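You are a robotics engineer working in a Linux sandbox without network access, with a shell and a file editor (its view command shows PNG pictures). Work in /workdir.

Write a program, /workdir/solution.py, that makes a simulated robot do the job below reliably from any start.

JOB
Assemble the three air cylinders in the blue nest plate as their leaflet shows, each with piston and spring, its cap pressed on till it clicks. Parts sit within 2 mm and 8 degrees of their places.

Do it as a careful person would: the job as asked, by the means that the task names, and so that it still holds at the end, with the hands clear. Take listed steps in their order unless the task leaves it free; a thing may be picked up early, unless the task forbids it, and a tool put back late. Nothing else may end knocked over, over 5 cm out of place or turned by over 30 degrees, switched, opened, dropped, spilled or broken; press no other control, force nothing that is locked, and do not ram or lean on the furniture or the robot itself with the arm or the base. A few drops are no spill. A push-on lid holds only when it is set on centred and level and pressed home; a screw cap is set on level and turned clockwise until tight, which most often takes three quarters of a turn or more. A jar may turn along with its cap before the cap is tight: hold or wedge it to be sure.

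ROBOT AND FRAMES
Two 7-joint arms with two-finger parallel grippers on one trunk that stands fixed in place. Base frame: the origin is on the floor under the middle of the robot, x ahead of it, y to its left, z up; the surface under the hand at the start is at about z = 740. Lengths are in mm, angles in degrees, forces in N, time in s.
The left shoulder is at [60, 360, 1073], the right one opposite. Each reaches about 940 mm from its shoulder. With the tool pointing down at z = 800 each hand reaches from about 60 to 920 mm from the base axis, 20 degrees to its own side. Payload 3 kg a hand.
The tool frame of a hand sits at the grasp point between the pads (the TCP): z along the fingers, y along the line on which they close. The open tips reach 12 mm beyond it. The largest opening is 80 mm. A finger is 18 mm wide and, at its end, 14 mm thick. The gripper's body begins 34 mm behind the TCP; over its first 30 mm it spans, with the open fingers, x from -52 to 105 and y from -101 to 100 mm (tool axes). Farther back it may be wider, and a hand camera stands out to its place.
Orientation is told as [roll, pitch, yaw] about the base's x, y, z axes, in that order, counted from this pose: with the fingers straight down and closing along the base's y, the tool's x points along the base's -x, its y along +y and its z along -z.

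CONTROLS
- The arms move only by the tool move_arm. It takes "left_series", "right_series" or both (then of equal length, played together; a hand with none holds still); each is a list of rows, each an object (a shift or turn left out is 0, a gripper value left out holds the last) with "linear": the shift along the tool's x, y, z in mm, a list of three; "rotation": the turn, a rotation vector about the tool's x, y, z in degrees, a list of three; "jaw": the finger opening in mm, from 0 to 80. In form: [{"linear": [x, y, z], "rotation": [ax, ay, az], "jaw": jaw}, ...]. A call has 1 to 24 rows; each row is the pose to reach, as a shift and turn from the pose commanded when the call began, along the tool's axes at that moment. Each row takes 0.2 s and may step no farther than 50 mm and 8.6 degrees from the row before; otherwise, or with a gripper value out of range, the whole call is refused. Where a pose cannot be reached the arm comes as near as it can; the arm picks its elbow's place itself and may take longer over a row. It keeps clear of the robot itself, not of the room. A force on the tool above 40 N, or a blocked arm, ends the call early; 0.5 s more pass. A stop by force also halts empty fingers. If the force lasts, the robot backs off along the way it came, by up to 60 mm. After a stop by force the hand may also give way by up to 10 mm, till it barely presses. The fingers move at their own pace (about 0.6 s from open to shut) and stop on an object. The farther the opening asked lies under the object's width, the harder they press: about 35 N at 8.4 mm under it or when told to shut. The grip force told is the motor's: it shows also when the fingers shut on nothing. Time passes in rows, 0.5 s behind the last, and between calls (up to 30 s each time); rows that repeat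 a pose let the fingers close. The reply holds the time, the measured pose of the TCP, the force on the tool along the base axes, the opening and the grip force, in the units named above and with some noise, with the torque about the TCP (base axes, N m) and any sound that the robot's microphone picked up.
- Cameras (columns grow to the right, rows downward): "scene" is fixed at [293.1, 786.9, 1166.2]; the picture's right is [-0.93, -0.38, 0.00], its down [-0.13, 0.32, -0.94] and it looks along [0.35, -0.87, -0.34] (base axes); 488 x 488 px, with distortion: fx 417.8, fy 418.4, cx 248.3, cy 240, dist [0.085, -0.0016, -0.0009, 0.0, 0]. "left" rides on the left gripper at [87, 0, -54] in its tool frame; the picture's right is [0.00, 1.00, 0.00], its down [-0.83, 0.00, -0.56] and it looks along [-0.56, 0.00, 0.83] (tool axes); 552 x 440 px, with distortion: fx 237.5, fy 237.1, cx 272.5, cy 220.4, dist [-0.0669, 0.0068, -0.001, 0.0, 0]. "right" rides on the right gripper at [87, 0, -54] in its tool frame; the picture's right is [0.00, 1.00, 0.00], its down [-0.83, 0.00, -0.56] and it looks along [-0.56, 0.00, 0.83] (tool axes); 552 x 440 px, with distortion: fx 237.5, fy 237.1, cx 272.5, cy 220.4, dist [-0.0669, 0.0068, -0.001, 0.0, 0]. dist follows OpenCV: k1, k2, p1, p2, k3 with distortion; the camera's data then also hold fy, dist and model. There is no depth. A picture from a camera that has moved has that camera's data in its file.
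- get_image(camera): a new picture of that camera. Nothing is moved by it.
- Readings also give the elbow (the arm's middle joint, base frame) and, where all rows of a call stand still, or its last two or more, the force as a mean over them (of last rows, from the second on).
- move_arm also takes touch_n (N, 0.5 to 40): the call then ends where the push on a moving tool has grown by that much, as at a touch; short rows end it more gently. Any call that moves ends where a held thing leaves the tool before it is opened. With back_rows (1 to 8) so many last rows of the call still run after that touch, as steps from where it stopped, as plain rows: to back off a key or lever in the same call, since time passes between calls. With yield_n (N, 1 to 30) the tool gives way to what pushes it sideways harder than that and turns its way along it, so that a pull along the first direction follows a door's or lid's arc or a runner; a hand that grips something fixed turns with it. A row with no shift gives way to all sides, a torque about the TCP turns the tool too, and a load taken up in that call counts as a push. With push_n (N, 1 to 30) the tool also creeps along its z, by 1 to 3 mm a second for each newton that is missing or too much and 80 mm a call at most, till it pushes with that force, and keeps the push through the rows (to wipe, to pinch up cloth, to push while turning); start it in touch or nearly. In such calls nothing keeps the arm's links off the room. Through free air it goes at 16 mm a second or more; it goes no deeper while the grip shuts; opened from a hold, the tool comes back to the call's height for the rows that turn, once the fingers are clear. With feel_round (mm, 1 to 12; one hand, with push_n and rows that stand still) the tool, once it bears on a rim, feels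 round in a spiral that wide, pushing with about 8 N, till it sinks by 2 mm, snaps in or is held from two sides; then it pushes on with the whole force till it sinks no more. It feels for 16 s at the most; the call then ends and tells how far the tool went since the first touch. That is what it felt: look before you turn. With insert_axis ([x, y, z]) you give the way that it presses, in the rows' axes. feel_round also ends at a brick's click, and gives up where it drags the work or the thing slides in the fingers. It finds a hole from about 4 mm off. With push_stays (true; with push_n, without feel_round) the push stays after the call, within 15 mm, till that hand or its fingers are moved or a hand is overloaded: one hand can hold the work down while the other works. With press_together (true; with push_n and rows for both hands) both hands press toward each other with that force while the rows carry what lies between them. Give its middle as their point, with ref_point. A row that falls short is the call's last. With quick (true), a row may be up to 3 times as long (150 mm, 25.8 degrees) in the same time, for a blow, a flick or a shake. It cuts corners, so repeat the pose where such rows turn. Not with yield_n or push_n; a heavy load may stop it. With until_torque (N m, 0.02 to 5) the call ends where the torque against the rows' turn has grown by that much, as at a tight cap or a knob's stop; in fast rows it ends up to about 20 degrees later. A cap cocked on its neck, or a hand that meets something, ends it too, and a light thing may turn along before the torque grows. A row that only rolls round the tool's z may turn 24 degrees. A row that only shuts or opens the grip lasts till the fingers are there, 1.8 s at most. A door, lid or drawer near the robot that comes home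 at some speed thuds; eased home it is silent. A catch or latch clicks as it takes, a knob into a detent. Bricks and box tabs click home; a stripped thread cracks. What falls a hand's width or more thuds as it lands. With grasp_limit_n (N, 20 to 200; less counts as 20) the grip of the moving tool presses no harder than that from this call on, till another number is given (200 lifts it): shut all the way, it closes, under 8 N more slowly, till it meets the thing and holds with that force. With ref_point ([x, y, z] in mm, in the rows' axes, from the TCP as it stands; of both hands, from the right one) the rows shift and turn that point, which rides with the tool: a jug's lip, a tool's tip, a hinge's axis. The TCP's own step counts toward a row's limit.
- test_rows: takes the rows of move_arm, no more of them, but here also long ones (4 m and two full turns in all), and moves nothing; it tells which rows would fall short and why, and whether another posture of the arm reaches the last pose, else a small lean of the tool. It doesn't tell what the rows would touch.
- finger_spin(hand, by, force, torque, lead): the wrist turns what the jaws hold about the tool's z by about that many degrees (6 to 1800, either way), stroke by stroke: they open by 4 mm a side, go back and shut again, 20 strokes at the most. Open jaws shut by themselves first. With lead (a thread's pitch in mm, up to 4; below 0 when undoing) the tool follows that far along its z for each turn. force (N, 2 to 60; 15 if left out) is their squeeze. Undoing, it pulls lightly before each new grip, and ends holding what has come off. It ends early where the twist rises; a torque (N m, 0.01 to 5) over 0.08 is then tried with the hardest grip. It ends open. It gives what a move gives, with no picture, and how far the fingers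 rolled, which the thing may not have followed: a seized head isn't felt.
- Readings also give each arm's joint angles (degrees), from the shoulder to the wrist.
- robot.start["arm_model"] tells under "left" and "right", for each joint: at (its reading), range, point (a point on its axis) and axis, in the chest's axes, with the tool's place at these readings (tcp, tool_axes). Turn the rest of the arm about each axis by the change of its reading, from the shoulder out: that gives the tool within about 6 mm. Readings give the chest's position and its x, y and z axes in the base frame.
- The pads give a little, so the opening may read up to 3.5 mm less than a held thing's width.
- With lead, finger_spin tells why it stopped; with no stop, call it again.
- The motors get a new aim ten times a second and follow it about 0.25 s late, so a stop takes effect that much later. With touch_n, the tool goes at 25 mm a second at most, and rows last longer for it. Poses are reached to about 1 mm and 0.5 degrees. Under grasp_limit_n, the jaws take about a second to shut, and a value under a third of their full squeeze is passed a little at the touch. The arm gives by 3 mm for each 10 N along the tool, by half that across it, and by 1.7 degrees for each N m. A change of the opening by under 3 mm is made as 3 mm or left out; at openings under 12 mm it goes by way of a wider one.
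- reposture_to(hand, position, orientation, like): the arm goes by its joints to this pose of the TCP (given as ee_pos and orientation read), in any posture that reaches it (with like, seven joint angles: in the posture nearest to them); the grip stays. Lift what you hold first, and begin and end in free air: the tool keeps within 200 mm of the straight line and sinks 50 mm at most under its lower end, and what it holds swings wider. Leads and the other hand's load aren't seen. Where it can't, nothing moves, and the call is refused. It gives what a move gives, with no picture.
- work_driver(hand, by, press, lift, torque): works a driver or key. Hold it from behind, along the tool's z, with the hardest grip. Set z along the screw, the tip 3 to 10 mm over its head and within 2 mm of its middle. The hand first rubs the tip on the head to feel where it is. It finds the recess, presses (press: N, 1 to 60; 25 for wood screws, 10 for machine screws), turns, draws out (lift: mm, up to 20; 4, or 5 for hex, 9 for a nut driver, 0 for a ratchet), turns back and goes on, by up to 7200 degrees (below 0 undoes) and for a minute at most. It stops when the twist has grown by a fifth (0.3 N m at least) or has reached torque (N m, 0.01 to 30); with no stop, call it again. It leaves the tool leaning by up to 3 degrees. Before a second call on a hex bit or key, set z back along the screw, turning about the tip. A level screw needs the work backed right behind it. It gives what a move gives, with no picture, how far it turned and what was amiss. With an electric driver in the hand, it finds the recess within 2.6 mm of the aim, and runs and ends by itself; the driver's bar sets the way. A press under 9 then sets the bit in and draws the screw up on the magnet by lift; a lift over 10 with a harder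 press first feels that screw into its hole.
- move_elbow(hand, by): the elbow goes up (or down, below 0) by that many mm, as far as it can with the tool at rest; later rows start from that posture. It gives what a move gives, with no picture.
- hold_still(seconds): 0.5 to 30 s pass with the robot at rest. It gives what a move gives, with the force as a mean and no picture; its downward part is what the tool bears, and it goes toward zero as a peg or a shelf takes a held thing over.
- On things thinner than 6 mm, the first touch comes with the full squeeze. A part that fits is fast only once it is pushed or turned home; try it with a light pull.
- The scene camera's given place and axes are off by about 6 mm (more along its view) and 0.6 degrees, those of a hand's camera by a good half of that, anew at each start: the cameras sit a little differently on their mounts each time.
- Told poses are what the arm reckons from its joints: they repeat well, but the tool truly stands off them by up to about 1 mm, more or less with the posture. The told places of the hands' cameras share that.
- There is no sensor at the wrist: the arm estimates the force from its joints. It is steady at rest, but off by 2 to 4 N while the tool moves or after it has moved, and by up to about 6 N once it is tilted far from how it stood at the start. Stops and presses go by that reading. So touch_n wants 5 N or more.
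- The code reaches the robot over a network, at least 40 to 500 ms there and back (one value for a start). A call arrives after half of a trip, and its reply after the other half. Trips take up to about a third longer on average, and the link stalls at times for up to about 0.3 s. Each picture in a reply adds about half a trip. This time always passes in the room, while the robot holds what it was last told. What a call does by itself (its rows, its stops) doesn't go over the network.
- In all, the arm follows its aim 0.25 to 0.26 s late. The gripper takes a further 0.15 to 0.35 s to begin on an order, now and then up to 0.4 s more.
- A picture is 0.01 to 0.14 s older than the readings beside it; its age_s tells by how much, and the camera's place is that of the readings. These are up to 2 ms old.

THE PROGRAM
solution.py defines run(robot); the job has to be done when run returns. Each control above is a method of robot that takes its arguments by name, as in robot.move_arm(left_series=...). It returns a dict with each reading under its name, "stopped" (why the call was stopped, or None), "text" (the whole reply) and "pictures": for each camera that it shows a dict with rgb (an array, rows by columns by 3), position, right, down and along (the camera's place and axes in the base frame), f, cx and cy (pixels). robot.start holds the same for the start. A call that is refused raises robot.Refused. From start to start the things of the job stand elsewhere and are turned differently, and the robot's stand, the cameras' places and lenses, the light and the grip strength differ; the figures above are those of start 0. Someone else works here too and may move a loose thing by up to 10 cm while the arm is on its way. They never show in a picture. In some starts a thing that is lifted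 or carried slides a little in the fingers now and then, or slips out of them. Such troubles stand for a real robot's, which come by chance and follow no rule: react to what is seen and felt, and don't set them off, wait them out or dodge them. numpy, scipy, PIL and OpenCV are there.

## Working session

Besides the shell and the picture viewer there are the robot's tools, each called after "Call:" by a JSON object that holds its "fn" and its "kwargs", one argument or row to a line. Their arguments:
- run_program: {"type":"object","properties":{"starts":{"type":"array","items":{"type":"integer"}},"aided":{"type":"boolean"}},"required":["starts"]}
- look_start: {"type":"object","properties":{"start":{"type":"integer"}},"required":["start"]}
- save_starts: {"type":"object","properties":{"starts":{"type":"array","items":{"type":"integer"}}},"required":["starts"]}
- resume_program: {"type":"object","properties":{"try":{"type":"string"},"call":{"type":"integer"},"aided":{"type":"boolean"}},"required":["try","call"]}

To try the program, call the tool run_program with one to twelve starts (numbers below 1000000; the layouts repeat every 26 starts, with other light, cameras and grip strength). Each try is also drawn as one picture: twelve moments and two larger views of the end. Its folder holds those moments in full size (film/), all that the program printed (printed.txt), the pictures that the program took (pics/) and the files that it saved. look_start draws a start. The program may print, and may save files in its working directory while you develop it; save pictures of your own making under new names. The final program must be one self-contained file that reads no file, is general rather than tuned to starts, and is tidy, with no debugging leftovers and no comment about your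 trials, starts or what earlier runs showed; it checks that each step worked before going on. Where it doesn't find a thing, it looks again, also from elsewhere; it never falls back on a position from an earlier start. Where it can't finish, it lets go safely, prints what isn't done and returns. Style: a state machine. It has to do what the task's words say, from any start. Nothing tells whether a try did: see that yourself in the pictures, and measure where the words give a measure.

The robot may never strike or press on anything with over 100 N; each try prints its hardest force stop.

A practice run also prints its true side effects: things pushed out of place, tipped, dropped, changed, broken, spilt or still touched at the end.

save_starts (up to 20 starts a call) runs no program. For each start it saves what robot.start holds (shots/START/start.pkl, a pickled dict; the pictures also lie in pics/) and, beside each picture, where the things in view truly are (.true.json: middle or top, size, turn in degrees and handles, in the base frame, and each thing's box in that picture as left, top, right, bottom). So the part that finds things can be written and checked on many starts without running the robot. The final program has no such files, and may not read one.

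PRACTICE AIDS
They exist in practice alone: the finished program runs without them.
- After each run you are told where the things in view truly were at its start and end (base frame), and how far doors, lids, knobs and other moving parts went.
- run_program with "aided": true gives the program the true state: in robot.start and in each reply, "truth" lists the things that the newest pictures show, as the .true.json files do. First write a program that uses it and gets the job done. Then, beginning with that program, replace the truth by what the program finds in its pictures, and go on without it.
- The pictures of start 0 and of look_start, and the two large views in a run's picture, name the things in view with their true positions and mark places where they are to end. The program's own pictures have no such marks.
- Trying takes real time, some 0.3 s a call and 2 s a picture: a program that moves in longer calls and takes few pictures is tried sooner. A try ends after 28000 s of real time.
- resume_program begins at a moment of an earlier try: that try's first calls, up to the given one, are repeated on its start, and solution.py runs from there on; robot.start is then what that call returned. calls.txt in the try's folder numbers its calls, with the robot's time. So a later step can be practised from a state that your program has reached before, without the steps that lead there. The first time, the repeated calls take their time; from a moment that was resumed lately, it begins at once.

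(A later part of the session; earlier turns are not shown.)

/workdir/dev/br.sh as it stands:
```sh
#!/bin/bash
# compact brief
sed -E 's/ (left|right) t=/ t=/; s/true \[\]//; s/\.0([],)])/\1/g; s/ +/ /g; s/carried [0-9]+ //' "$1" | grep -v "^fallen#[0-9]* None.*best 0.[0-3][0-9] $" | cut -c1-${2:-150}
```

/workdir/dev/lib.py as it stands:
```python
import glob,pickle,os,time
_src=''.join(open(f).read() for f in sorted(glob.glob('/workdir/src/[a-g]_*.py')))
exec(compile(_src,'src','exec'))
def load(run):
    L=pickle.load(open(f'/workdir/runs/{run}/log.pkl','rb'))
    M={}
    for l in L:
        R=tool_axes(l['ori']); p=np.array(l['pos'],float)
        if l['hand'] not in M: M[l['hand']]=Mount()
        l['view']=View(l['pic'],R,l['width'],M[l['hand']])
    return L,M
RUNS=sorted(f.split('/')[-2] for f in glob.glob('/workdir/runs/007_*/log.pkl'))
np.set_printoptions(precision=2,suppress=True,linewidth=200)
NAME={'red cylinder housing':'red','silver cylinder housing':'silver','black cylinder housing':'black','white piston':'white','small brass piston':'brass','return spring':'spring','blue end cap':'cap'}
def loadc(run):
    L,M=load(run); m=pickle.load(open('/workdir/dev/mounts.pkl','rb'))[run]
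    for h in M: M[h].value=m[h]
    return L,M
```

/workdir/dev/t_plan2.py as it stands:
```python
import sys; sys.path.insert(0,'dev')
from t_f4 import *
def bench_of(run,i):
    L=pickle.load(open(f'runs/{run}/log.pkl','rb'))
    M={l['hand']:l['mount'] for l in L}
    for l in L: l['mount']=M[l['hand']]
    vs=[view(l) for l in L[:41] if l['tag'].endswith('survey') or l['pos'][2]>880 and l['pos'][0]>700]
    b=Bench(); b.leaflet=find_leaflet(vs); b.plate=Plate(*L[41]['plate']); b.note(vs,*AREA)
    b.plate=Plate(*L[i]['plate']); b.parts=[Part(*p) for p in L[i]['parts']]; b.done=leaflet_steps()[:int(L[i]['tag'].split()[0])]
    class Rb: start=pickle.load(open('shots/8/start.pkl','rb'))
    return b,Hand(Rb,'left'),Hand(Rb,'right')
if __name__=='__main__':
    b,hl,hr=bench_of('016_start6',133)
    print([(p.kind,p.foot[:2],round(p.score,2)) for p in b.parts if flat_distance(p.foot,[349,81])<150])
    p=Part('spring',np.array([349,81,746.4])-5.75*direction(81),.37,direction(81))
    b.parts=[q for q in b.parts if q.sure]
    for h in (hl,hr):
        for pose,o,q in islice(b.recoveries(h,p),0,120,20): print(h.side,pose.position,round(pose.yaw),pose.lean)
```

Call:
{"fn": "run_program", "kwargs": {
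  "starts": [14,21,9,10],
  "aided": true
}}

```text
start 14: the program ran to its end; ended at 847 s after 491 calls; force stops 0; side effects: none; picture: runs/024_start14/film.png
truly, at the start (base frame, mm): blue nest plate middle [543.0, -15.0, 749.0], turned -83.0 degrees; red cylinder housing middle [634.0, 187.0, 752.0], turned 160.0 degrees; white piston middle [808.0, -193.0, 759.0], turned -152.0 degrees; return spring middle [532.0, -187.0, 746.0], turned -117.0 degrees; silver cylinder housing middle [633.0, 54.0, 752.0], turned -110.0 degrees; white piston middle [700.0, 48.0, 759.0], turned -112.0 degrees; return spring middle [726.0, -379.0, 746.0], turned -133.0 degrees; black cylinder housing middle [797.0, 121.0, 752.0], turned 6.0 degrees; small brass piston middle [773.0, -233.0, 759.0], turned -41.0 degrees; return spring middle [846.0, -180.0, 746.0], turned -113.0 degrees; blue end cap middle [710.0, -38.0, 746.0], turned -169.0 degrees; blue end cap middle [647.0, -106.0, 746.0], turned 73.0 degrees; blue end cap middle [775.0, 41.0, 746.0], turned -94.0 degrees; solenoid coil middle [692.0, 356.0, 754.0], turned -85.0 degrees; yellow coil cap middle [748.0, 355.0, 747.0], turned 90.0 degrees; air cylinder leaflet middle [953.0, 70.0, 873.0], turned -88.0 degrees
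truly, at the end (base frame, mm): blue nest plate middle [543.0, -15.0, 749.0], turned -83.0 degrees; red cylinder housing middle [541.0, 47.0, 762.0], turned 144.0 degrees; white piston middle [549.0, -14.0, 772.0], turned -99.0 degrees; return spring middle [532.0, -187.0, 746.0], turned -117.0 degrees; silver cylinder housing middle [549.0, -14.0, 762.0], turned -116.0 degrees; white piston middle [541.0, 47.0, 772.0], turned -114.0 degrees; return spring middle [726.0, -379.0, 746.0], turned -133.0 degrees; black cylinder housing middle [556.0, -77.0, 762.0], turned -14.0 degrees; small brass piston middle [556.0, -77.0, 772.0], turned 73.0 degrees; return spring middle [846.0, -180.0, 746.0], turned -113.0 degrees; blue end cap middle [710.0, -38.0, 746.0], turned -169.0 degrees; blue end cap middle [647.0, -106.0, 746.0], turned 73.0 degrees; blue end cap middle [775.0, 41.0, 746.0], turned -94.0 degrees; brass thumb nut middle [628.0, 475.0, 747.0], turned 90.0 degrees; brass thumb nut middle [628.0, 415.0, 747.0], turned 90.0 degrees; solenoid coil middle [692.0, 476.0, 754.0], turned -82.0 degrees
                                                        
                                                                                                                                                                                                                                                                                                                                                                                                                
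                                                                                                                                                                                                                                                                                                                                                                                                                
                                                                                                                                                                                                                                                                                                                                                                                                                
                                                                                                                                                                                                                                                                                                                                                                                                                
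                                                                                                                                                                                                                                                                                                                                                                                                                
                                                                                                                                                                                                                                                                                                                                                                                                                
[6] report right t=847   done 6 None

start 21: the program ran to its end; ended at 518 s after 286 calls; force stops 0; side effects: none; picture: runs/024_start21/film.png
truly, at the start (base frame, mm): blue nest plate middle [591.0, 9.0, 749.0], turned -83.0 degrees; red cylinder housing middle [806.0, 63.0, 752.0], turned 65.0 degrees; white piston middle [772.0, -311.0, 759.0], turned 3.0 degrees; return spring middle [592.0, 137.0, 746.0], turned 97.0 degrees; silver cylinder housing middle [771.0, 260.0, 752.0], turned 47.0 degrees; white piston middle [461.0, 5.0, 759.0], turned -83.0 degrees; return spring middle [690.0, 164.0, 746.0], turned -27.0 degrees; black cylinder housing middle [516.0, 329.0, 752.0], turned -101.0 degrees; small brass piston middle [743.0, -30.0, 759.0], turned -103.0 degrees; return spring middle [692.0, -2.0, 746.0], turned 135.0 degrees; blue end cap middle [712.0, 46.0, 746.0], turned 96.0 degrees; blue end cap middle [574.0, -207.0, 746.0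], turned -158.0 degrees; blue end cap middle [803.0, -58.0, 746.0], turned -172.0 degrees; solenoid coil middle [642.0, 406.0, 754.0], turned -85.0 degrees; brass thumb nut middle [578.0, 465.0, 747.0], turned 90.0 degrees; solenoid coil middle [642.0, 464.0, 754.0], turned -102.0 degrees
truly, at the end (base frame, mm): blue nest plate middle [591.0, 9.0, 749.0], turned -83.0 degrees; red cylinder housing middle [589.0, 71.0, 762.0], turned 58.0 degrees; white piston middle [596.0, 9.0, 772.0], turned 38.0 degrees; return spring middle [592.0, 137.0, 746.0], turned 97.0 degrees; silver cylinder housing middle [596.0, 10.0, 762.0], turned 36.0 degrees; white piston middle [589.0, 71.0, 772.0], turned -74.0 degrees; return spring middle [690.0, 164.0, 746.0], turned -27.0 degrees; black cylinder housing middle [603.0, -52.0, 762.0], turned -139.0 degrees; small brass piston middle [603.0, -52.0, 772.0], turned -100.0 degrees; return spring middle [692.0, -2.0, 746.0], turned 135.0 degrees; blue end cap middle [712.0, 46.0, 746.0], turned 96.0 degrees; blue end cap middle [574.0, -207.0, 746.0], turned -158.0 degrees; blue end cap middle [803.0, -58.0, 746.0], turned -172.0 degrees; brass thumb nut middle [578.0, 525.0, 747.0], turned 90.0 degrees; brass thumb nut middle [578.0, 465.0, 747.0], turned 90.0 degrees; solenoid coil middle [642.0, 526.0, 754.0], turned -82.0 degrees
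                                                        
                                                                                                                                                                                                                                                                                                                                                                                                                
                                                                                                                                                                                                                                                                                                                                                                                                                
                                                                                                                                                                                                                                                                                                                                                                                                                
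                                                                                                                                                                                                                                                                                                                                                                                                                
                                                                                                                                                                                                                                                                                                                                                                                                                
                                                                                                                                                                                                                                                                                                                                                                                                                
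[6] report right t=517   done 6 None

start 9: the program ran to its end; ended at 1268 s after 585 calls; force stops 0; side effects: none; picture: runs/024_start9/film.png
truly, at the start (base frame, mm): blue nest plate middle [568.0, 78.0, 749.0], turned 175.0 degrees; red cylinder housing middle [621.0, 164.0, 752.0], turned -103.0 degrees; white piston middle [752.0, 146.0, 759.0], turned 98.0 degrees; return spring middle [771.0, 234.0, 746.0], turned -115.0 degrees; silver cylinder housing middle [707.0, 359.0, 752.0], turned 176.0 degrees; white piston middle [584.0, -113.0, 759.0], turned -47.0 degrees; return spring middle [718.0, -61.0, 746.0], turned 78.0 degrees; black cylinder housing middle [837.0, 257.0, 752.0], turned 44.0 degrees; small brass piston middle [836.0, -121.0, 759.0], turned -15.0 degrees; return spring middle [695.0, -95.0, 746.0], turned -124.0 degrees; blue end cap middle [783.0, 338.0, 746.0], turned -147.0 degrees; blue end cap middle [818.0, 2.0, 746.0], turned 61.0 degrees; blue end cap middle [763.0, 92.0, 746.0], turned 24.0 degrees; solenoid coil middle [692.0, 456.0, 754.0], turned -85.0 degrees; brass thumb nut middle [628.0, 515.0, 747.0], turned 90.0 degrees; solenoid coil middle [692.0, 514.0, 754.0], turned -102.0 degrees
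truly, at the end (base frame, mm): blue nest plate middle [568.0, 78.0, 749.0], turned 175.0 degrees; red cylinder housing middle [629.0, 68.0, 762.0], turned -150.0 degrees; white piston middle [629.0, 67.0, 772.0], turned 15.0 degrees; return spring middle [771.0, 234.0, 746.0], turned -115.0 degrees; silver cylinder housing middle [568.0, 73.0, 762.0], turned 146.0 degrees; white piston middle [568.0, 73.0, 772.0], turned -44.0 degrees; return spring middle [718.0, -61.0, 746.0], turned 78.0 degrees; black cylinder housing middle [506.0, 78.0, 762.0], turned 11.0 degrees; small brass piston middle [506.0, 78.0, 772.0], turned 2.0 degrees; return spring middle [695.0, -95.0, 746.0], turned -124.0 degrees; blue end cap middle [783.0, 338.0, 746.0], turned -147.0 degrees; blue end cap middle [818.0, 2.0, 746.0], turned 61.0 degrees; blue end cap middle [763.0, 92.0, 746.0], turned 24.0 degrees; brass thumb nut middle [628.0, 575.0, 747.0], turned 90.0 degrees; brass thumb nut middle [628.0, 515.0, 747.0], turned 90.0 degrees; solenoid coil middle [692.0, 576.0, 754.0], turned -82.0 degrees
                                                       
                                                                                                                                                                                                                                                                                                                                                                                                                
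                                                                                                                                                                                                                                                                                                                                                                                                                
                                                                                                                                                                                                                                                                                                                                                                                                                
                                                                                                                                                                                                                                                                                                                                                                                                                
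                                                                                                                                                                                                                                                                                                                                                                                                                
                                                                                                                                                                                                                                                                                                                                                                                                                
[6] report right t=1268   done 6 None

start 10: the program ran to its end; ended at 942 s after 560 calls; force stops 0; side effects: none; picture: runs/024_start10/film.png
truly, at the start (base frame, mm): blue nest plate middle [564.0, 110.0, 749.0], turned -79.0 degrees; red cylinder housing middle [690.0, 34.0, 752.0], turned 24.0 degrees; white piston middle [469.0, 83.0, 759.0], turned 43.0 degrees; return spring middle [631.0, 276.0, 746.0], turned 4.0 degrees; silver cylinder housing middle [598.0, 396.0, 752.0], turned -143.0 degrees; white piston middle [711.0, -76.0, 759.0], turned -28.0 degrees; return spring middle [441.0, -145.0, 746.0], turned -156.0 degrees; black cylinder housing middle [750.0, 153.0, 752.0], turned 23.0 degrees; small brass piston middle [612.0, -100.0, 759.0], turned 104.0 degrees; return spring middle [638.0, -13.0, 746.0], turned 89.0 degrees; blue end cap middle [413.0, 168.0, 746.0], turned -113.0 degrees; blue end cap middle [529.0, 271.0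, 746.0], turned -46.0 degrees; blue end cap middle [401.0, -38.0, 746.0], turned 74.0 degrees; solenoid coil middle [592.0, 456.0, 754.0], turned -85.0 degrees; pressure gauge middle [713.0, 455.0, 764.0], turned -90.0 degrees; yellow coil cap middle [648.0, 455.0, 747.0], turned 90.0 degrees
truly, at the end (base frame, mm): blue nest plate middle [564.0, 110.0, 749.0], turned -79.0 degrees; red cylinder housing middle [557.0, 172.0, 762.0], turned 32.0 degrees; white piston middle [557.0, 171.0, 772.0], turned -27.0 degrees; return spring middle [631.0, 276.0, 746.0], turned 4.0 degrees; silver cylinder housing middle [568.0, 111.0, 762.0], turned 174.0 degrees; white piston middle [568.0, 111.0, 772.0], turned -17.0 degrees; return spring middle [441.0, -145.0, 746.0], turned -156.0 degrees; black cylinder housing middle [580.0, 50.0, 762.0], turned 9.0 degrees; small brass piston middle [580.0, 51.0, 772.0], turned 105.0 degrees; return spring middle [638.0, -13.0, 746.0], turned 89.0 degrees; blue end cap middle [413.0, 168.0, 746.0], turned -113.0 degrees; blue end cap middle [529.0, 271.0, 746.0], turned -46.0 degrees; blue end cap middle [401.0, -38.0, 746.0], turned 74.0 degrees; solenoid coil middle [592.0, 462.0, 754.0], turned -86.0 degrees; yellow coil cap middle [648.0, 455.0, 747.0], turned 90.0 degrees; air cylinder leaflet middle [904.0, 49.0, 873.0], turned -88.0 degrees
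                                                         
                                                                                                                                                                                                                                                                                                                                                                                                                
                                                                                                                                                                                                                                                                                                                                                                                                                
                                                                                                                                                                                                                                                                                                                                                                                                                
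                                                                                                                                                                                                                                                                                                                                                                                                                
                                                                                                                                                                                                                                                                                                                                                                                                                
                                                                                                                                                                                                                                                                                                                                                                                                                
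[6] report left t=942   done 6 None
```

```bash
cd /workdir && for s in 14 21 9 10; do dev/br.sh runs/024_start$s/brief.txt | cut -c1-200; echo ------; done
```

```text
dropped at [ 0.3 0. 38.6]
!! Slipped insert white [541.3 45.8 833.7] (this 233)
dropped at [ 0.6 0.4 16.2]
!! Slipped insert white [550. -15.4 811.9] (this 437)
[4] search t=337
fallen#71 white [553.8 -11.4 773.9] tilt 22 bear 40 score 0.55 true [([554, -12, 774], 23, -123), ([541, 47, 772], 0, -114)]
fallen#75 white [553.9 -11.4 774.9] tilt 22 bear 39 score 0.56 true [([554, -12, 774], 23, -123)]
[4] grasp t=387 yaw -51 lean 0
[4] set_down t=410
dropped at [ 0.2 -0.6 18.4]
!! Slipped insert white [549.3 -15.4 813.6] (this 477)
[4] search t=461
fallen#91 white [553. -14.1 774.8] tilt 17 bear 16 score 0.50 true [([553, -14, 775], 19, -40), ([541, 47, 772], 0, -114)]
fallen#95 white [552.9 -14.3 773.9] tilt 18 bear 11 score 0.56 true [([553, -14, 775], 19, -40)]
[4] grasp t=512 yaw 101 lean 0
[4] set_down t=529
dropped at [ 1. -0.3 38.6]
!! Slipped insert brass [556.2 -77.4 834.2] (this 366)
[5] search t=614
fallen#115 brass [559. -72.5 778.6] tilt 15 bear 50 score 0.56 true [([559, -73, 780], 16, -26)]
fallen#119 brass [559.4 -73.1 779.1] tilt 15 bear 59 score 0.54 true [([559, -73, 780], 16, -26)]
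[5] grasp t=666 yaw -31 lean 0
[5] set_down t=686
dropped at [-0.4 -1. 39.5]
!! Slipped insert brass [555.1 -76.2 835.3] (this 393)
[5] search t=732
fallen#135 brass [555.5 -72.5 775.8] tilt 12 bear 103 score 0.63 true [([555, -73, 776], 14, 44)]
fallen#139 brass [555.2 -72.7 776.1] tilt 12 bear 103 score 0.63 true [([555, -73, 776], 14, 44)]
[5] grasp t=783 yaw 13 lean 0
[5] set_down t=803
dropped at [ 0.3 -0.9 18.2]
!! Slipped insert brass [554.8 -76.4 813.9] (this 413)
carried 5031
------
!! Slipped grasp silver [770.5 260.6 824.1] (this 61) stopped in row 5 (left hand): the held thing left the tool; the commanded pose is now the measur
[1] search t=233
SLID#64 white
[3] set_down t=393
dropped at [ 0.6 -0.1 40. ]
!! Slipped insert white [589.4 71.2 835.1] (this 294)
dropped at [-0.7 0.3 16.4]
!! Slipped insert white [597.2 10.4 810.6] (this 514)
dropped at [-0. 0.2 39.9]
!! Slipped insert brass [604.3 -51.4 834.8] (this 208)
carried 3268
------
[2] search t=307
[2] set_down t=354
dropped at [-0.3 -0.2 40.1]
!! Slipped insert white [629.7 68.7 835.3] (this 367)
[3] search t=466
fallen#76 None [610.7 52.6] best 0.33 true [([634, 64, 774], 22, -59)]
fallen#84 None [647. 132.4] best 0.24 true [([634, 64, 774], 22, -59)]
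[3] follow_plate t=645
SLID#101 white
[3] set_down t=673
dropped at [-0. -0.4 18.4]
!! Slipped insert white [629.6 67.9 813. ] (this 250)
[3] search t=734
fallen#116 white [633. 64.4 787.3] tilt 47 bear -44 score 0.67 true [([633, 65, 787], 47, 73), ([635, 62, 774], 32, -62)]
fallen#120 white [633. 64.3 787.1] tilt 47 bear -44 score 0.70 true [([633, 65, 787], 47, 73), ([635, 62, 774], 32, -62)]
[3] grasp t=797 yaw -44 lean -25
[3] set_down t=821
[3] search t=888
fallen#139 white [441.4 220.5 747.4] tilt 101 bear 160 score 0.68 true [([441, 221, 747], 101, 62), ([489, 203, 759], 0, -35)]
fallen#143 white [441.5 220.3 747.4] tilt 101 bear 160 score 0.67 true [([441, 221, 747], 101, 62)]
[3] grasp t=946 yaw -20 lean 20
[3] set_down t=971
dropped at [-0.2 0.5 16.7]
!! Slipped insert white [567.8 72.2 811.6] (this 333)
dropped at [ 0.5 0.5 38.3]
!! Slipped insert brass [504.4 77.9 833.9] (this 564)
[5] search t=1135
fallen#167 brass [501.4 81.5 776.4] tilt 15 bear 137 score 0.50 true [([502, 81, 777], 15, 15)]
fallen#171 brass [501.2 82.2 776.8] tilt 13 bear 144 score 0.50 true [([502, 81, 777], 15, 15)]
[5] grasp t=1196 yaw 54 lean 0
[5] set_down t=1219
dropped at [ 0.2 -0.7 39.5]
!! Slipped insert brass [505.2 79.8 834.2] (this 416)
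carried 6483
------
[1] search t=192
dropped at [ 0.2 -0. 39.2]
!! Slipped insert white [557.2 171.5 833.7] (this 480)
[3] search t=321
fallen#77 white [557.4 176.7 773. ] tilt 19 bear 89 score 0.72 true [([557, 177, 774], 19, 34)]
fallen#81 white [557.3 176.3 772.3] tilt 18 bear 86 score 0.73 true [([557, 177, 774], 19, 34)]
[3] grasp t=391 yaw -4 lean 0
[3] set_down t=409
dropped at [ 0.3 -0.7 19.2]
!! Slipped insert white [556.6 170.5 814.1] (this 410)
[3] search t=457
fallen#101 white [558.9 167. 772.6] tilt 18 bear -61 score 0.66 true [([559, 167, 774], 19, 22)]
fallen#105 white [559.1 167.3 772.3] tilt 18 bear -63 score 0.68 true [([559, 167, 774], 19, 22)]
[3] grasp t=527 yaw 27 lean 0
[3] set_down t=544
dropped at [-0.1 -0.7 18.1]
!! Slipped insert white [567.9 110.4 813.1] (this 327)
dropped at [-0.3 0.1 39.3]
!! Slipped insert brass [580.2 50.1 834.6] (this 238)
[5] search t=664
fallen#133 brass [576.4 52.9 776.7] tilt 14 bear 138 score 0.55 true [([577, 53, 778], 15, 107)]
fallen#137 brass [577.1 52.4 776.4] tilt 15 bear 146 score 0.59 true [([577, 53, 778], 15, 107)]
[5] grasp t=733 yaw 56 lean 0
[5] set_down t=749
dropped at [ 0.3 1. 39.5]
!! Slipped insert brass [581.4 49.1 834. ] (this 586)
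[5] search t=800
fallen#157 brass [575.3 50.4 772.8] tilt 13 bear 160 score 0.54 true [([576, 52, 775], 16, 24)]
fallen#161 brass [575.9 50.2 772. ] tilt 15 bear 157 score 0.58 true [([576, 52, 775], 16, 24)]
[5] grasp t=870 yaw -113 lean 0
[5] set_down t=891
dropped at [ 0. 0.2 18.9]
!! Slipped insert brass [580.7 50. 812.9] (this 608)
carried 5966
------
```

```bash
cd /workdir && cat dev/t_w.py; sed -n '/^\[3\] search/,/follow_plate/p' runs/024_start9/printed.txt | head -50 | cut -c1-240
```

```text
import sys; sys.path.insert(0,'dev')
from t_plan2 import *
import lib,dataclasses
lib.ROD_END=dataclasses.replace(lib.ROD_END,likely=-1)
rows=[]
for run in sys.argv[1:]:
    for i,b,vs,f,ls in cases(run):
        n=len(b.done)
        if not 3<=n<6 or i>160: continue
        for c in list(POCKETS)[n-3:]:
            p=at_height(b.plate.pocket(c),HOUSING_SEAT+3)
            if flat_distance(p,f['centre'])>f['reach']: continue
            rel=Relief(f['centre'],b.plate,b.fitted())
            t0=time.time(); q=fit_wedged_piston(vs,'white',rel,p)
            tr={(tuple(t['centre']),t['tilt']) for l in ls for t in l['truth'] or [] if 'piston' in t['name'] and flat_distance(t['centre'],p)<40}
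            print(run,i,c,'off %.0f'%flat_distance(p,f['centre']),q.middle.round(1),'foot',(q.foot-p).round(1),'tilt %.0f score %.2f'%(tilt_of(q.axis),q.score),'col %.2f'%colour_share(vs,'white',q.middle[None],q.axis[None])[0],tr,'%.1fs'%(time.time()-t0))
            if tr and len(rows)<6 and f['reach']>20: rows.append(np.hstack([draw(v,q,50,3) for v in (vs*4)[:4]]))
cv2.imwrite('/tmp/s.png',np.vstack(rows))
[3] search right t=466  
    plate#72 [-0.5 -0.2  0.4] 1.20 support 0.82
    parts cap(762,90)0.96 white(751,144)0.89 spring(717,-62)0.67 spring(495,68)0.35 cap(783,337)0.96 spring(772,234)0.85 cap(817,2)0.93 brass(835,-120)0.79 spring(694,-94)0.88 spring(902,574)0.30 lost {'white': 1}
[3] seek_fallen left t=492  
    fallen#76 None [610.7  52.6] best 0.33 true [([634.0, 64.0, 774.0], 22, -59.0)]
[3] seek_fallen left t=511  
    fallen#80 None [509.2  69.1] best 0.35 true []
[3] seek_fallen left t=536  
    fallen#84 None [647.  132.4] best 0.24 true [([634.0, 64.0, 774.0], 22, -59.0)]
[3] seek_fallen left t=560  
    fallen#88 None [585.2 137.6] best 0.27 true []
[3] seek_fallen left t=586  
    fallen#92 None [523.4 142.8] best 0.31 true []
[3] seek_fallen left t=612  
[3] choose left t=612  
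[3] inspect_part left t=612  white [751.8 144.7]
    locate#93 ['white'] [752.5 145.3 740. ] d [0.7 0.6] score 0.94 slant 17
[3] grasp left t=623 yaw -17 lean 0 
    locate#94 ['white'] [753.3 145.1 740. ] d [ 0.7 -0.2] score 0.95 slant 45
[3] carry left t=641  
    plate#95 [0.1 0.4 0.5] -0.00 support 0.80
    locate#95 ['housing'] [523.1 142.9 750. ] d [-0.3 -0.4] score 0.09 slant 15
[3] follow_plate left t=645  
[3] search left t=734  
    parts cap(762,90)0.96 spring(718,-62)0.66 cap(783,337)0.96 spring(772,234)0.85 cap(817,2)0.93 brass(835,-120)0.79 spring(694,-94)0.88 spring(902,574)0.30 lost {'white': 2}
[3] seek_fallen left t=752  
    fallen#116 white [633.   64.4 787.3] tilt 47 bear -44 score 0.67 true [([633.0, 65.0, 787.0], 47, 73.0), ([635.0, 62.0, 774.0], 32, -62.0)]
    fallen#120 white [633.   64.3 787.1] tilt 47 bear -44 score 0.70 true [([633.0, 65.0, 787.0], 47, 73.0), ([635.0, 62.0, 774.0], 32, -62.0)]
[3] grasp left t=797 yaw -44 lean -25 
[3] set_down left t=821  
    put_down [470. 210.] yaw -20 lean 23 tilt 1
      call [470.4 209.9 748.1] F [-2.0, -0.6, 2.6] w 6.8 6 stopped in row 6 (left hand): TOUCH 
[3] seek_fallen left t=836  
    fallen#125 None [567.7  72.8] best 0.29 true []
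[3] seek_fallen left t=853  
    fallen#129 None [505.9  78. ] best 0.33 true []
[3] seek_fallen left t=879  
[3] choose left t=879  
[3] inspect_part left t=879  white [470.4 209.9]
    locate#130 ['white'] [471.5 203.6 740. ] d [ 1.  -6.3] score 0.07 slant 18
[3] search left t=888  
    plate#135 [-0.1  0.2  0.4] 1.18 support 0.99
    plate#135 [-0.1  0.3  0.8] 1.11 support 0.99
    plate#135 [-0.4  0.2  0.7] 1.21 support 0.99
    plate#135 [ 0.1 -0.  -0.1] 1.19 support 0.99
    parts white(489,201)0.87 cap(762,90)0.96 spring(718,-62)0.66 cap(783,337)0.96 spring(772,234)0.85 cap(817,2)0.93 brass(835,-120)0.79 spring(694,-94)0.88 spring(902,574)0.30 lost {'white': 1}
[3] seek_fallen left t=905  
    fallen#139 white [441.4 220.5 747.4] tilt 101 bear 160 score 0.68 true [([441.0, 221.0, 747.0], 101, 62.0), ([489.0, 203.0, 759.0], 0, -35.0)]
    fallen#143 white [441.5 220.3 747.4] tilt 101 bear 160 score 0.67 true [([441.0, 221.0, 747.0], 101, 62.0)]
[3] grasp left t=946 yaw -20 lean 20 
```

```bash
cd /workdir && python3 - <<'E'
import pickle,cv2,numpy as np
L=pickle.load(open('runs/024_start9/log.pkl','rb'))
for i in (66,67,68,69,70,71,72,73,95,100): print(i,L[i]['tag'],L[i]['hand'],L[i]['pos'],L[i]['plate'],[t['centre'] for t in L[i]['truth'] if 'plate' in t['name']])
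im=[L[i]['pic']['rgb'][...,2::-1] for i in (67,68,70,72,95,100)]
cv2.imwrite('/tmp/s.png',np.vstack([np.hstack(im[:3]),np.hstack(im[3:])]))
E
```

```text
66 3 check right [632.2 121.  819.9] (array([567.26532847,  78.78996216, 758.10034078]), np.float64(175.2122569464114)) [[568.0, 78.0, 749.0]]
67 3 check right [680.6  56.2 820.1] (array([567.26532847,  78.78996216, 758.10034078]), np.float64(175.2122569464114)) [[568.0, 78.0, 749.0]]
68 3 search left [686.6  39.4 885.3] (array([567.26532847,  78.78996216, 758.10034078]), np.float64(175.2122569464114)) [[568.0, 78.0, 749.0]]
69 3 search left [756.9 114.7 885.2] (array([567.26532847,  78.78996216, 758.10034078]), np.float64(175.2122569464114)) [[568.0, 78.0, 749.0]]
70 3 search left [621.3 109.7 885.7] (array([567.26532847,  78.78996216, 758.10034078]), np.float64(175.2122569464114)) [[568.0, 78.0, 749.0]]
71 3 search left [614.8 -36.2 886. ] (array([567.26532847,  78.78996216, 758.10034078]), np.float64(175.2122569464114)) [[568.0, 78.0, 749.0]]
72 3 search left [746.4 -39.4 885.5] (array([567.26532847,  78.78996216, 758.10034078]), np.float64(175.2122569464114)) [[568.0, 78.0, 749.0]]
73 3 seek_fallen left [601.2  27.9 831. ] (array([584.76757736, 132.590375  , 758.43439763]), np.float64(-4.800503350937359)) [[568.0, 78.0, 749.0]]
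95 3 carry left [568.9 122.  838.5] (array([584.76757736, 132.590375  , 758.43439763]), np.float64(-4.800503350937359)) [[568.0, 78.0, 749.0]]
100 3 follow_plate left [709.9  37.4 885.4] (array([584.818574  , 133.03209162, 758.97159298]), np.float64(-4.805163215469251)) [[568.0, 78.0, 749.0]]
```

View /tmp/s.png

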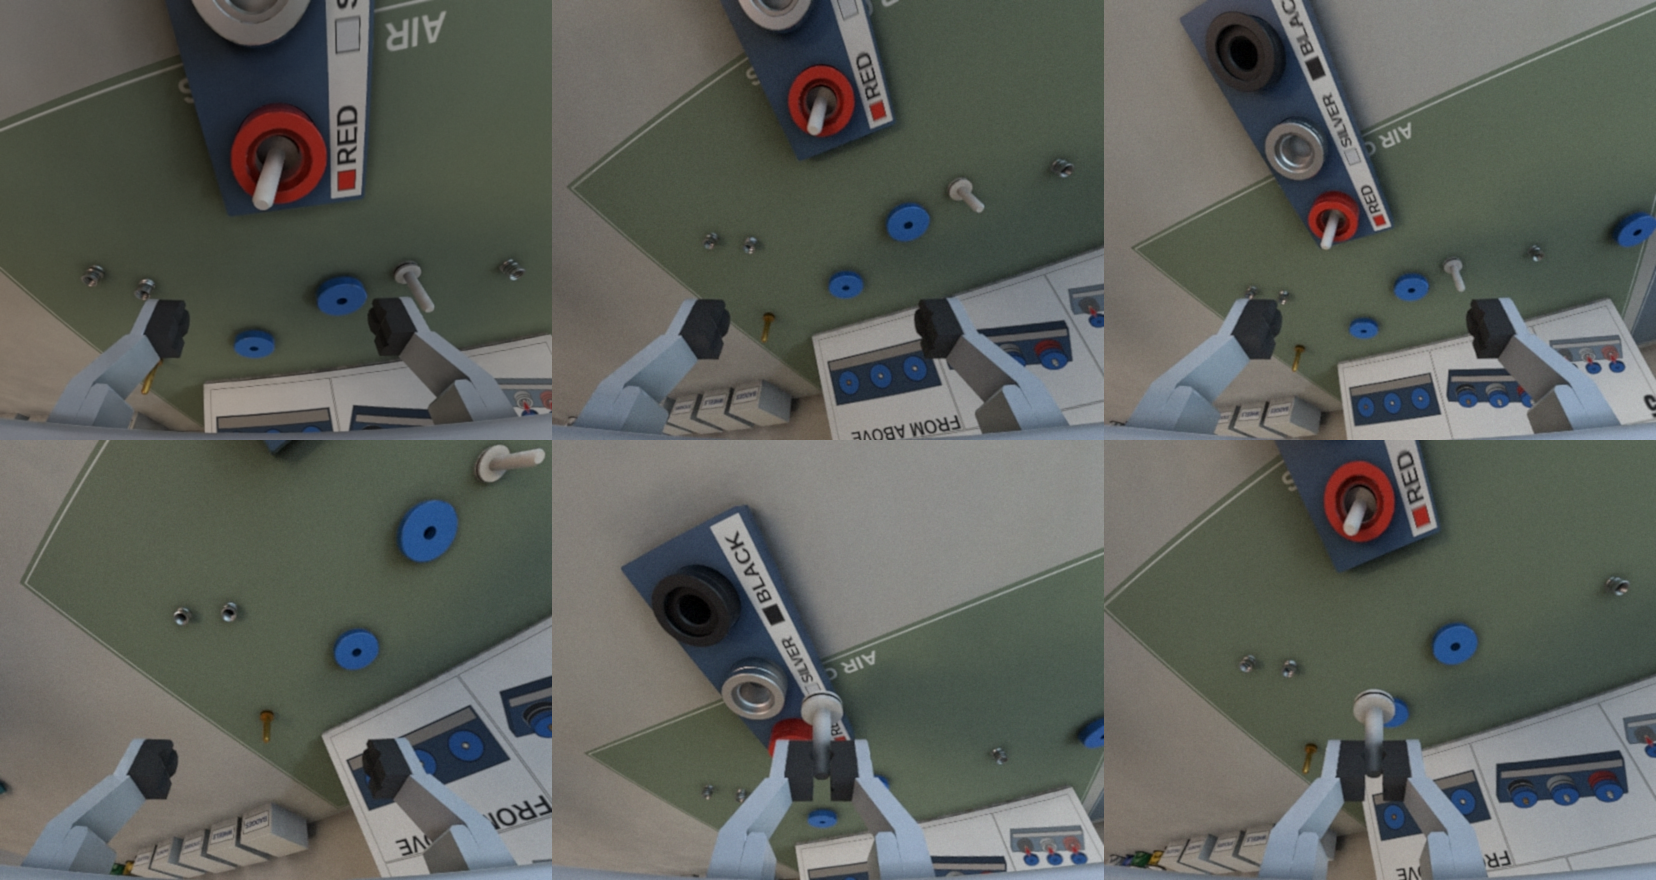

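```bash
cd /workdir && cat dev/t_f4.py | head -50; cat dev/t_plan2.py | head -40; cat dev/lib.py | head -30
```

```text
import sys; sys.path.insert(0,'dev')
from t_fall import *
def cases(run):
    L=pickle.load(open(f'runs/{run}/log.pkl','rb'))
    for i,l in enumerate(L):
        if 'fallen' in l:
            f=l['fallen']; ls=L[i+1-f['n']:i+1]
            b=Bench(); b.plate=Plate(*l['plate']); b.done=leaflet_steps()[:int(l['tag'].split()[0])]; b.parts=[Part(*p) for p in l['parts']]
            yield i,b,[view(x) for x in ls],f,ls
if __name__=='__main__':
    rows=[]
    for run,ids in (('016_start6',(65,111,129,133,73)),('015_start12',(75,))):
        for i,b,vs,f,ls in cases(run):
            if i in ids:
                p=b.find_fallen(vs,['spring'],f['centre'],f['reach']); print(i,p.middle,p.score)
                rows.append(np.hstack([np.hstack([draw(v,p,20,4),draw(v,Part('spring',p.foot),20,4)*0+cv2.resize(v.rgb[...,::-1][int(round(v.project(p.middle)[1]))-20:int(round(v.project(p.middle)[1]))+20,int(round(v.project(p.middle)[0]))-20:int(round(v.project(p.middle)[0]))+20],None,fx=4,fy=4,interpolation=cv2.INTER_CUBIC)]) for v in (vs+vs)[:4]]))
    cv2.imwrite('/tmp/s.png',np.vstack(rows))
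import sys; sys.path.insert(0,'dev')
from t_f4 import *
def bench_of(run,i):
    L=pickle.load(open(f'runs/{run}/log.pkl','rb'))
    M={l['hand']:l['mount'] for l in L}
    for l in L: l['mount']=M[l['hand']]
    vs=[view(l) for l in L[:41] if l['tag'].endswith('survey') or l['pos'][2]>880 and l['pos'][0]>700]
    b=Bench(); b.leaflet=find_leaflet(vs); b.plate=Plate(*L[41]['plate']); b.note(vs,*AREA)
    b.plate=Plate(*L[i]['plate']); b.parts=[Part(*p) for p in L[i]['parts']]; b.done=leaflet_steps()[:int(L[i]['tag'].split()[0])]
    class Rb: start=pickle.load(open('shots/8/start.pkl','rb'))
    return b,Hand(Rb,'left'),Hand(Rb,'right')
if __name__=='__main__':
    b,hl,hr=bench_of('016_start6',133)
    print([(p.kind,p.foot[:2],round(p.score,2)) for p in b.parts if flat_distance(p.foot,[349,81])<150])
    p=Part('spring',np.array([349,81,746.4])-5.75*direction(81),.37,direction(81))
    b.parts=[q for q in b.parts if q.sure]
    for h in (hl,hr):
        for pose,o,q in islice(b.recoveries(h,p),0,120,20): print(h.side,pose.position,round(pose.yaw),pose.lean)
import glob,pickle,os,time
_src=''.join(open(f).read() for f in sorted(glob.glob('/workdir/src/[a-g]_*.py')))
exec(compile(_src,'src','exec'))
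def load(run):
    L=pickle.load(open(f'/workdir/runs/{run}/log.pkl','rb'))
    M={}
    for l in L:
        R=tool_axes(l['ori']); p=np.array(l['pos'],float)
        if l['hand'] not in M: M[l['hand']]=Mount()
        l['view']=View(l['pic'],R,l['width'],M[l['hand']])
    return L,M
RUNS=sorted(f.split('/')[-2] for f in glob.glob('/workdir/runs/007_*/log.pkl'))
np.set_printoptions(precision=2,suppress=True,linewidth=200)
NAME={'red cylinder housing':'red','silver cylinder housing':'silver','black cylinder housing':'black','white piston':'white','small brass piston':'brass','return spring':'spring','blue end cap':'cap'}
def loadc(run):
    L,M=load(run); m=pickle.load(open('/workdir/dev/mounts.pkl','rb'))[run]
    for h in M: M[h].value=m[h]
    return L,M
```

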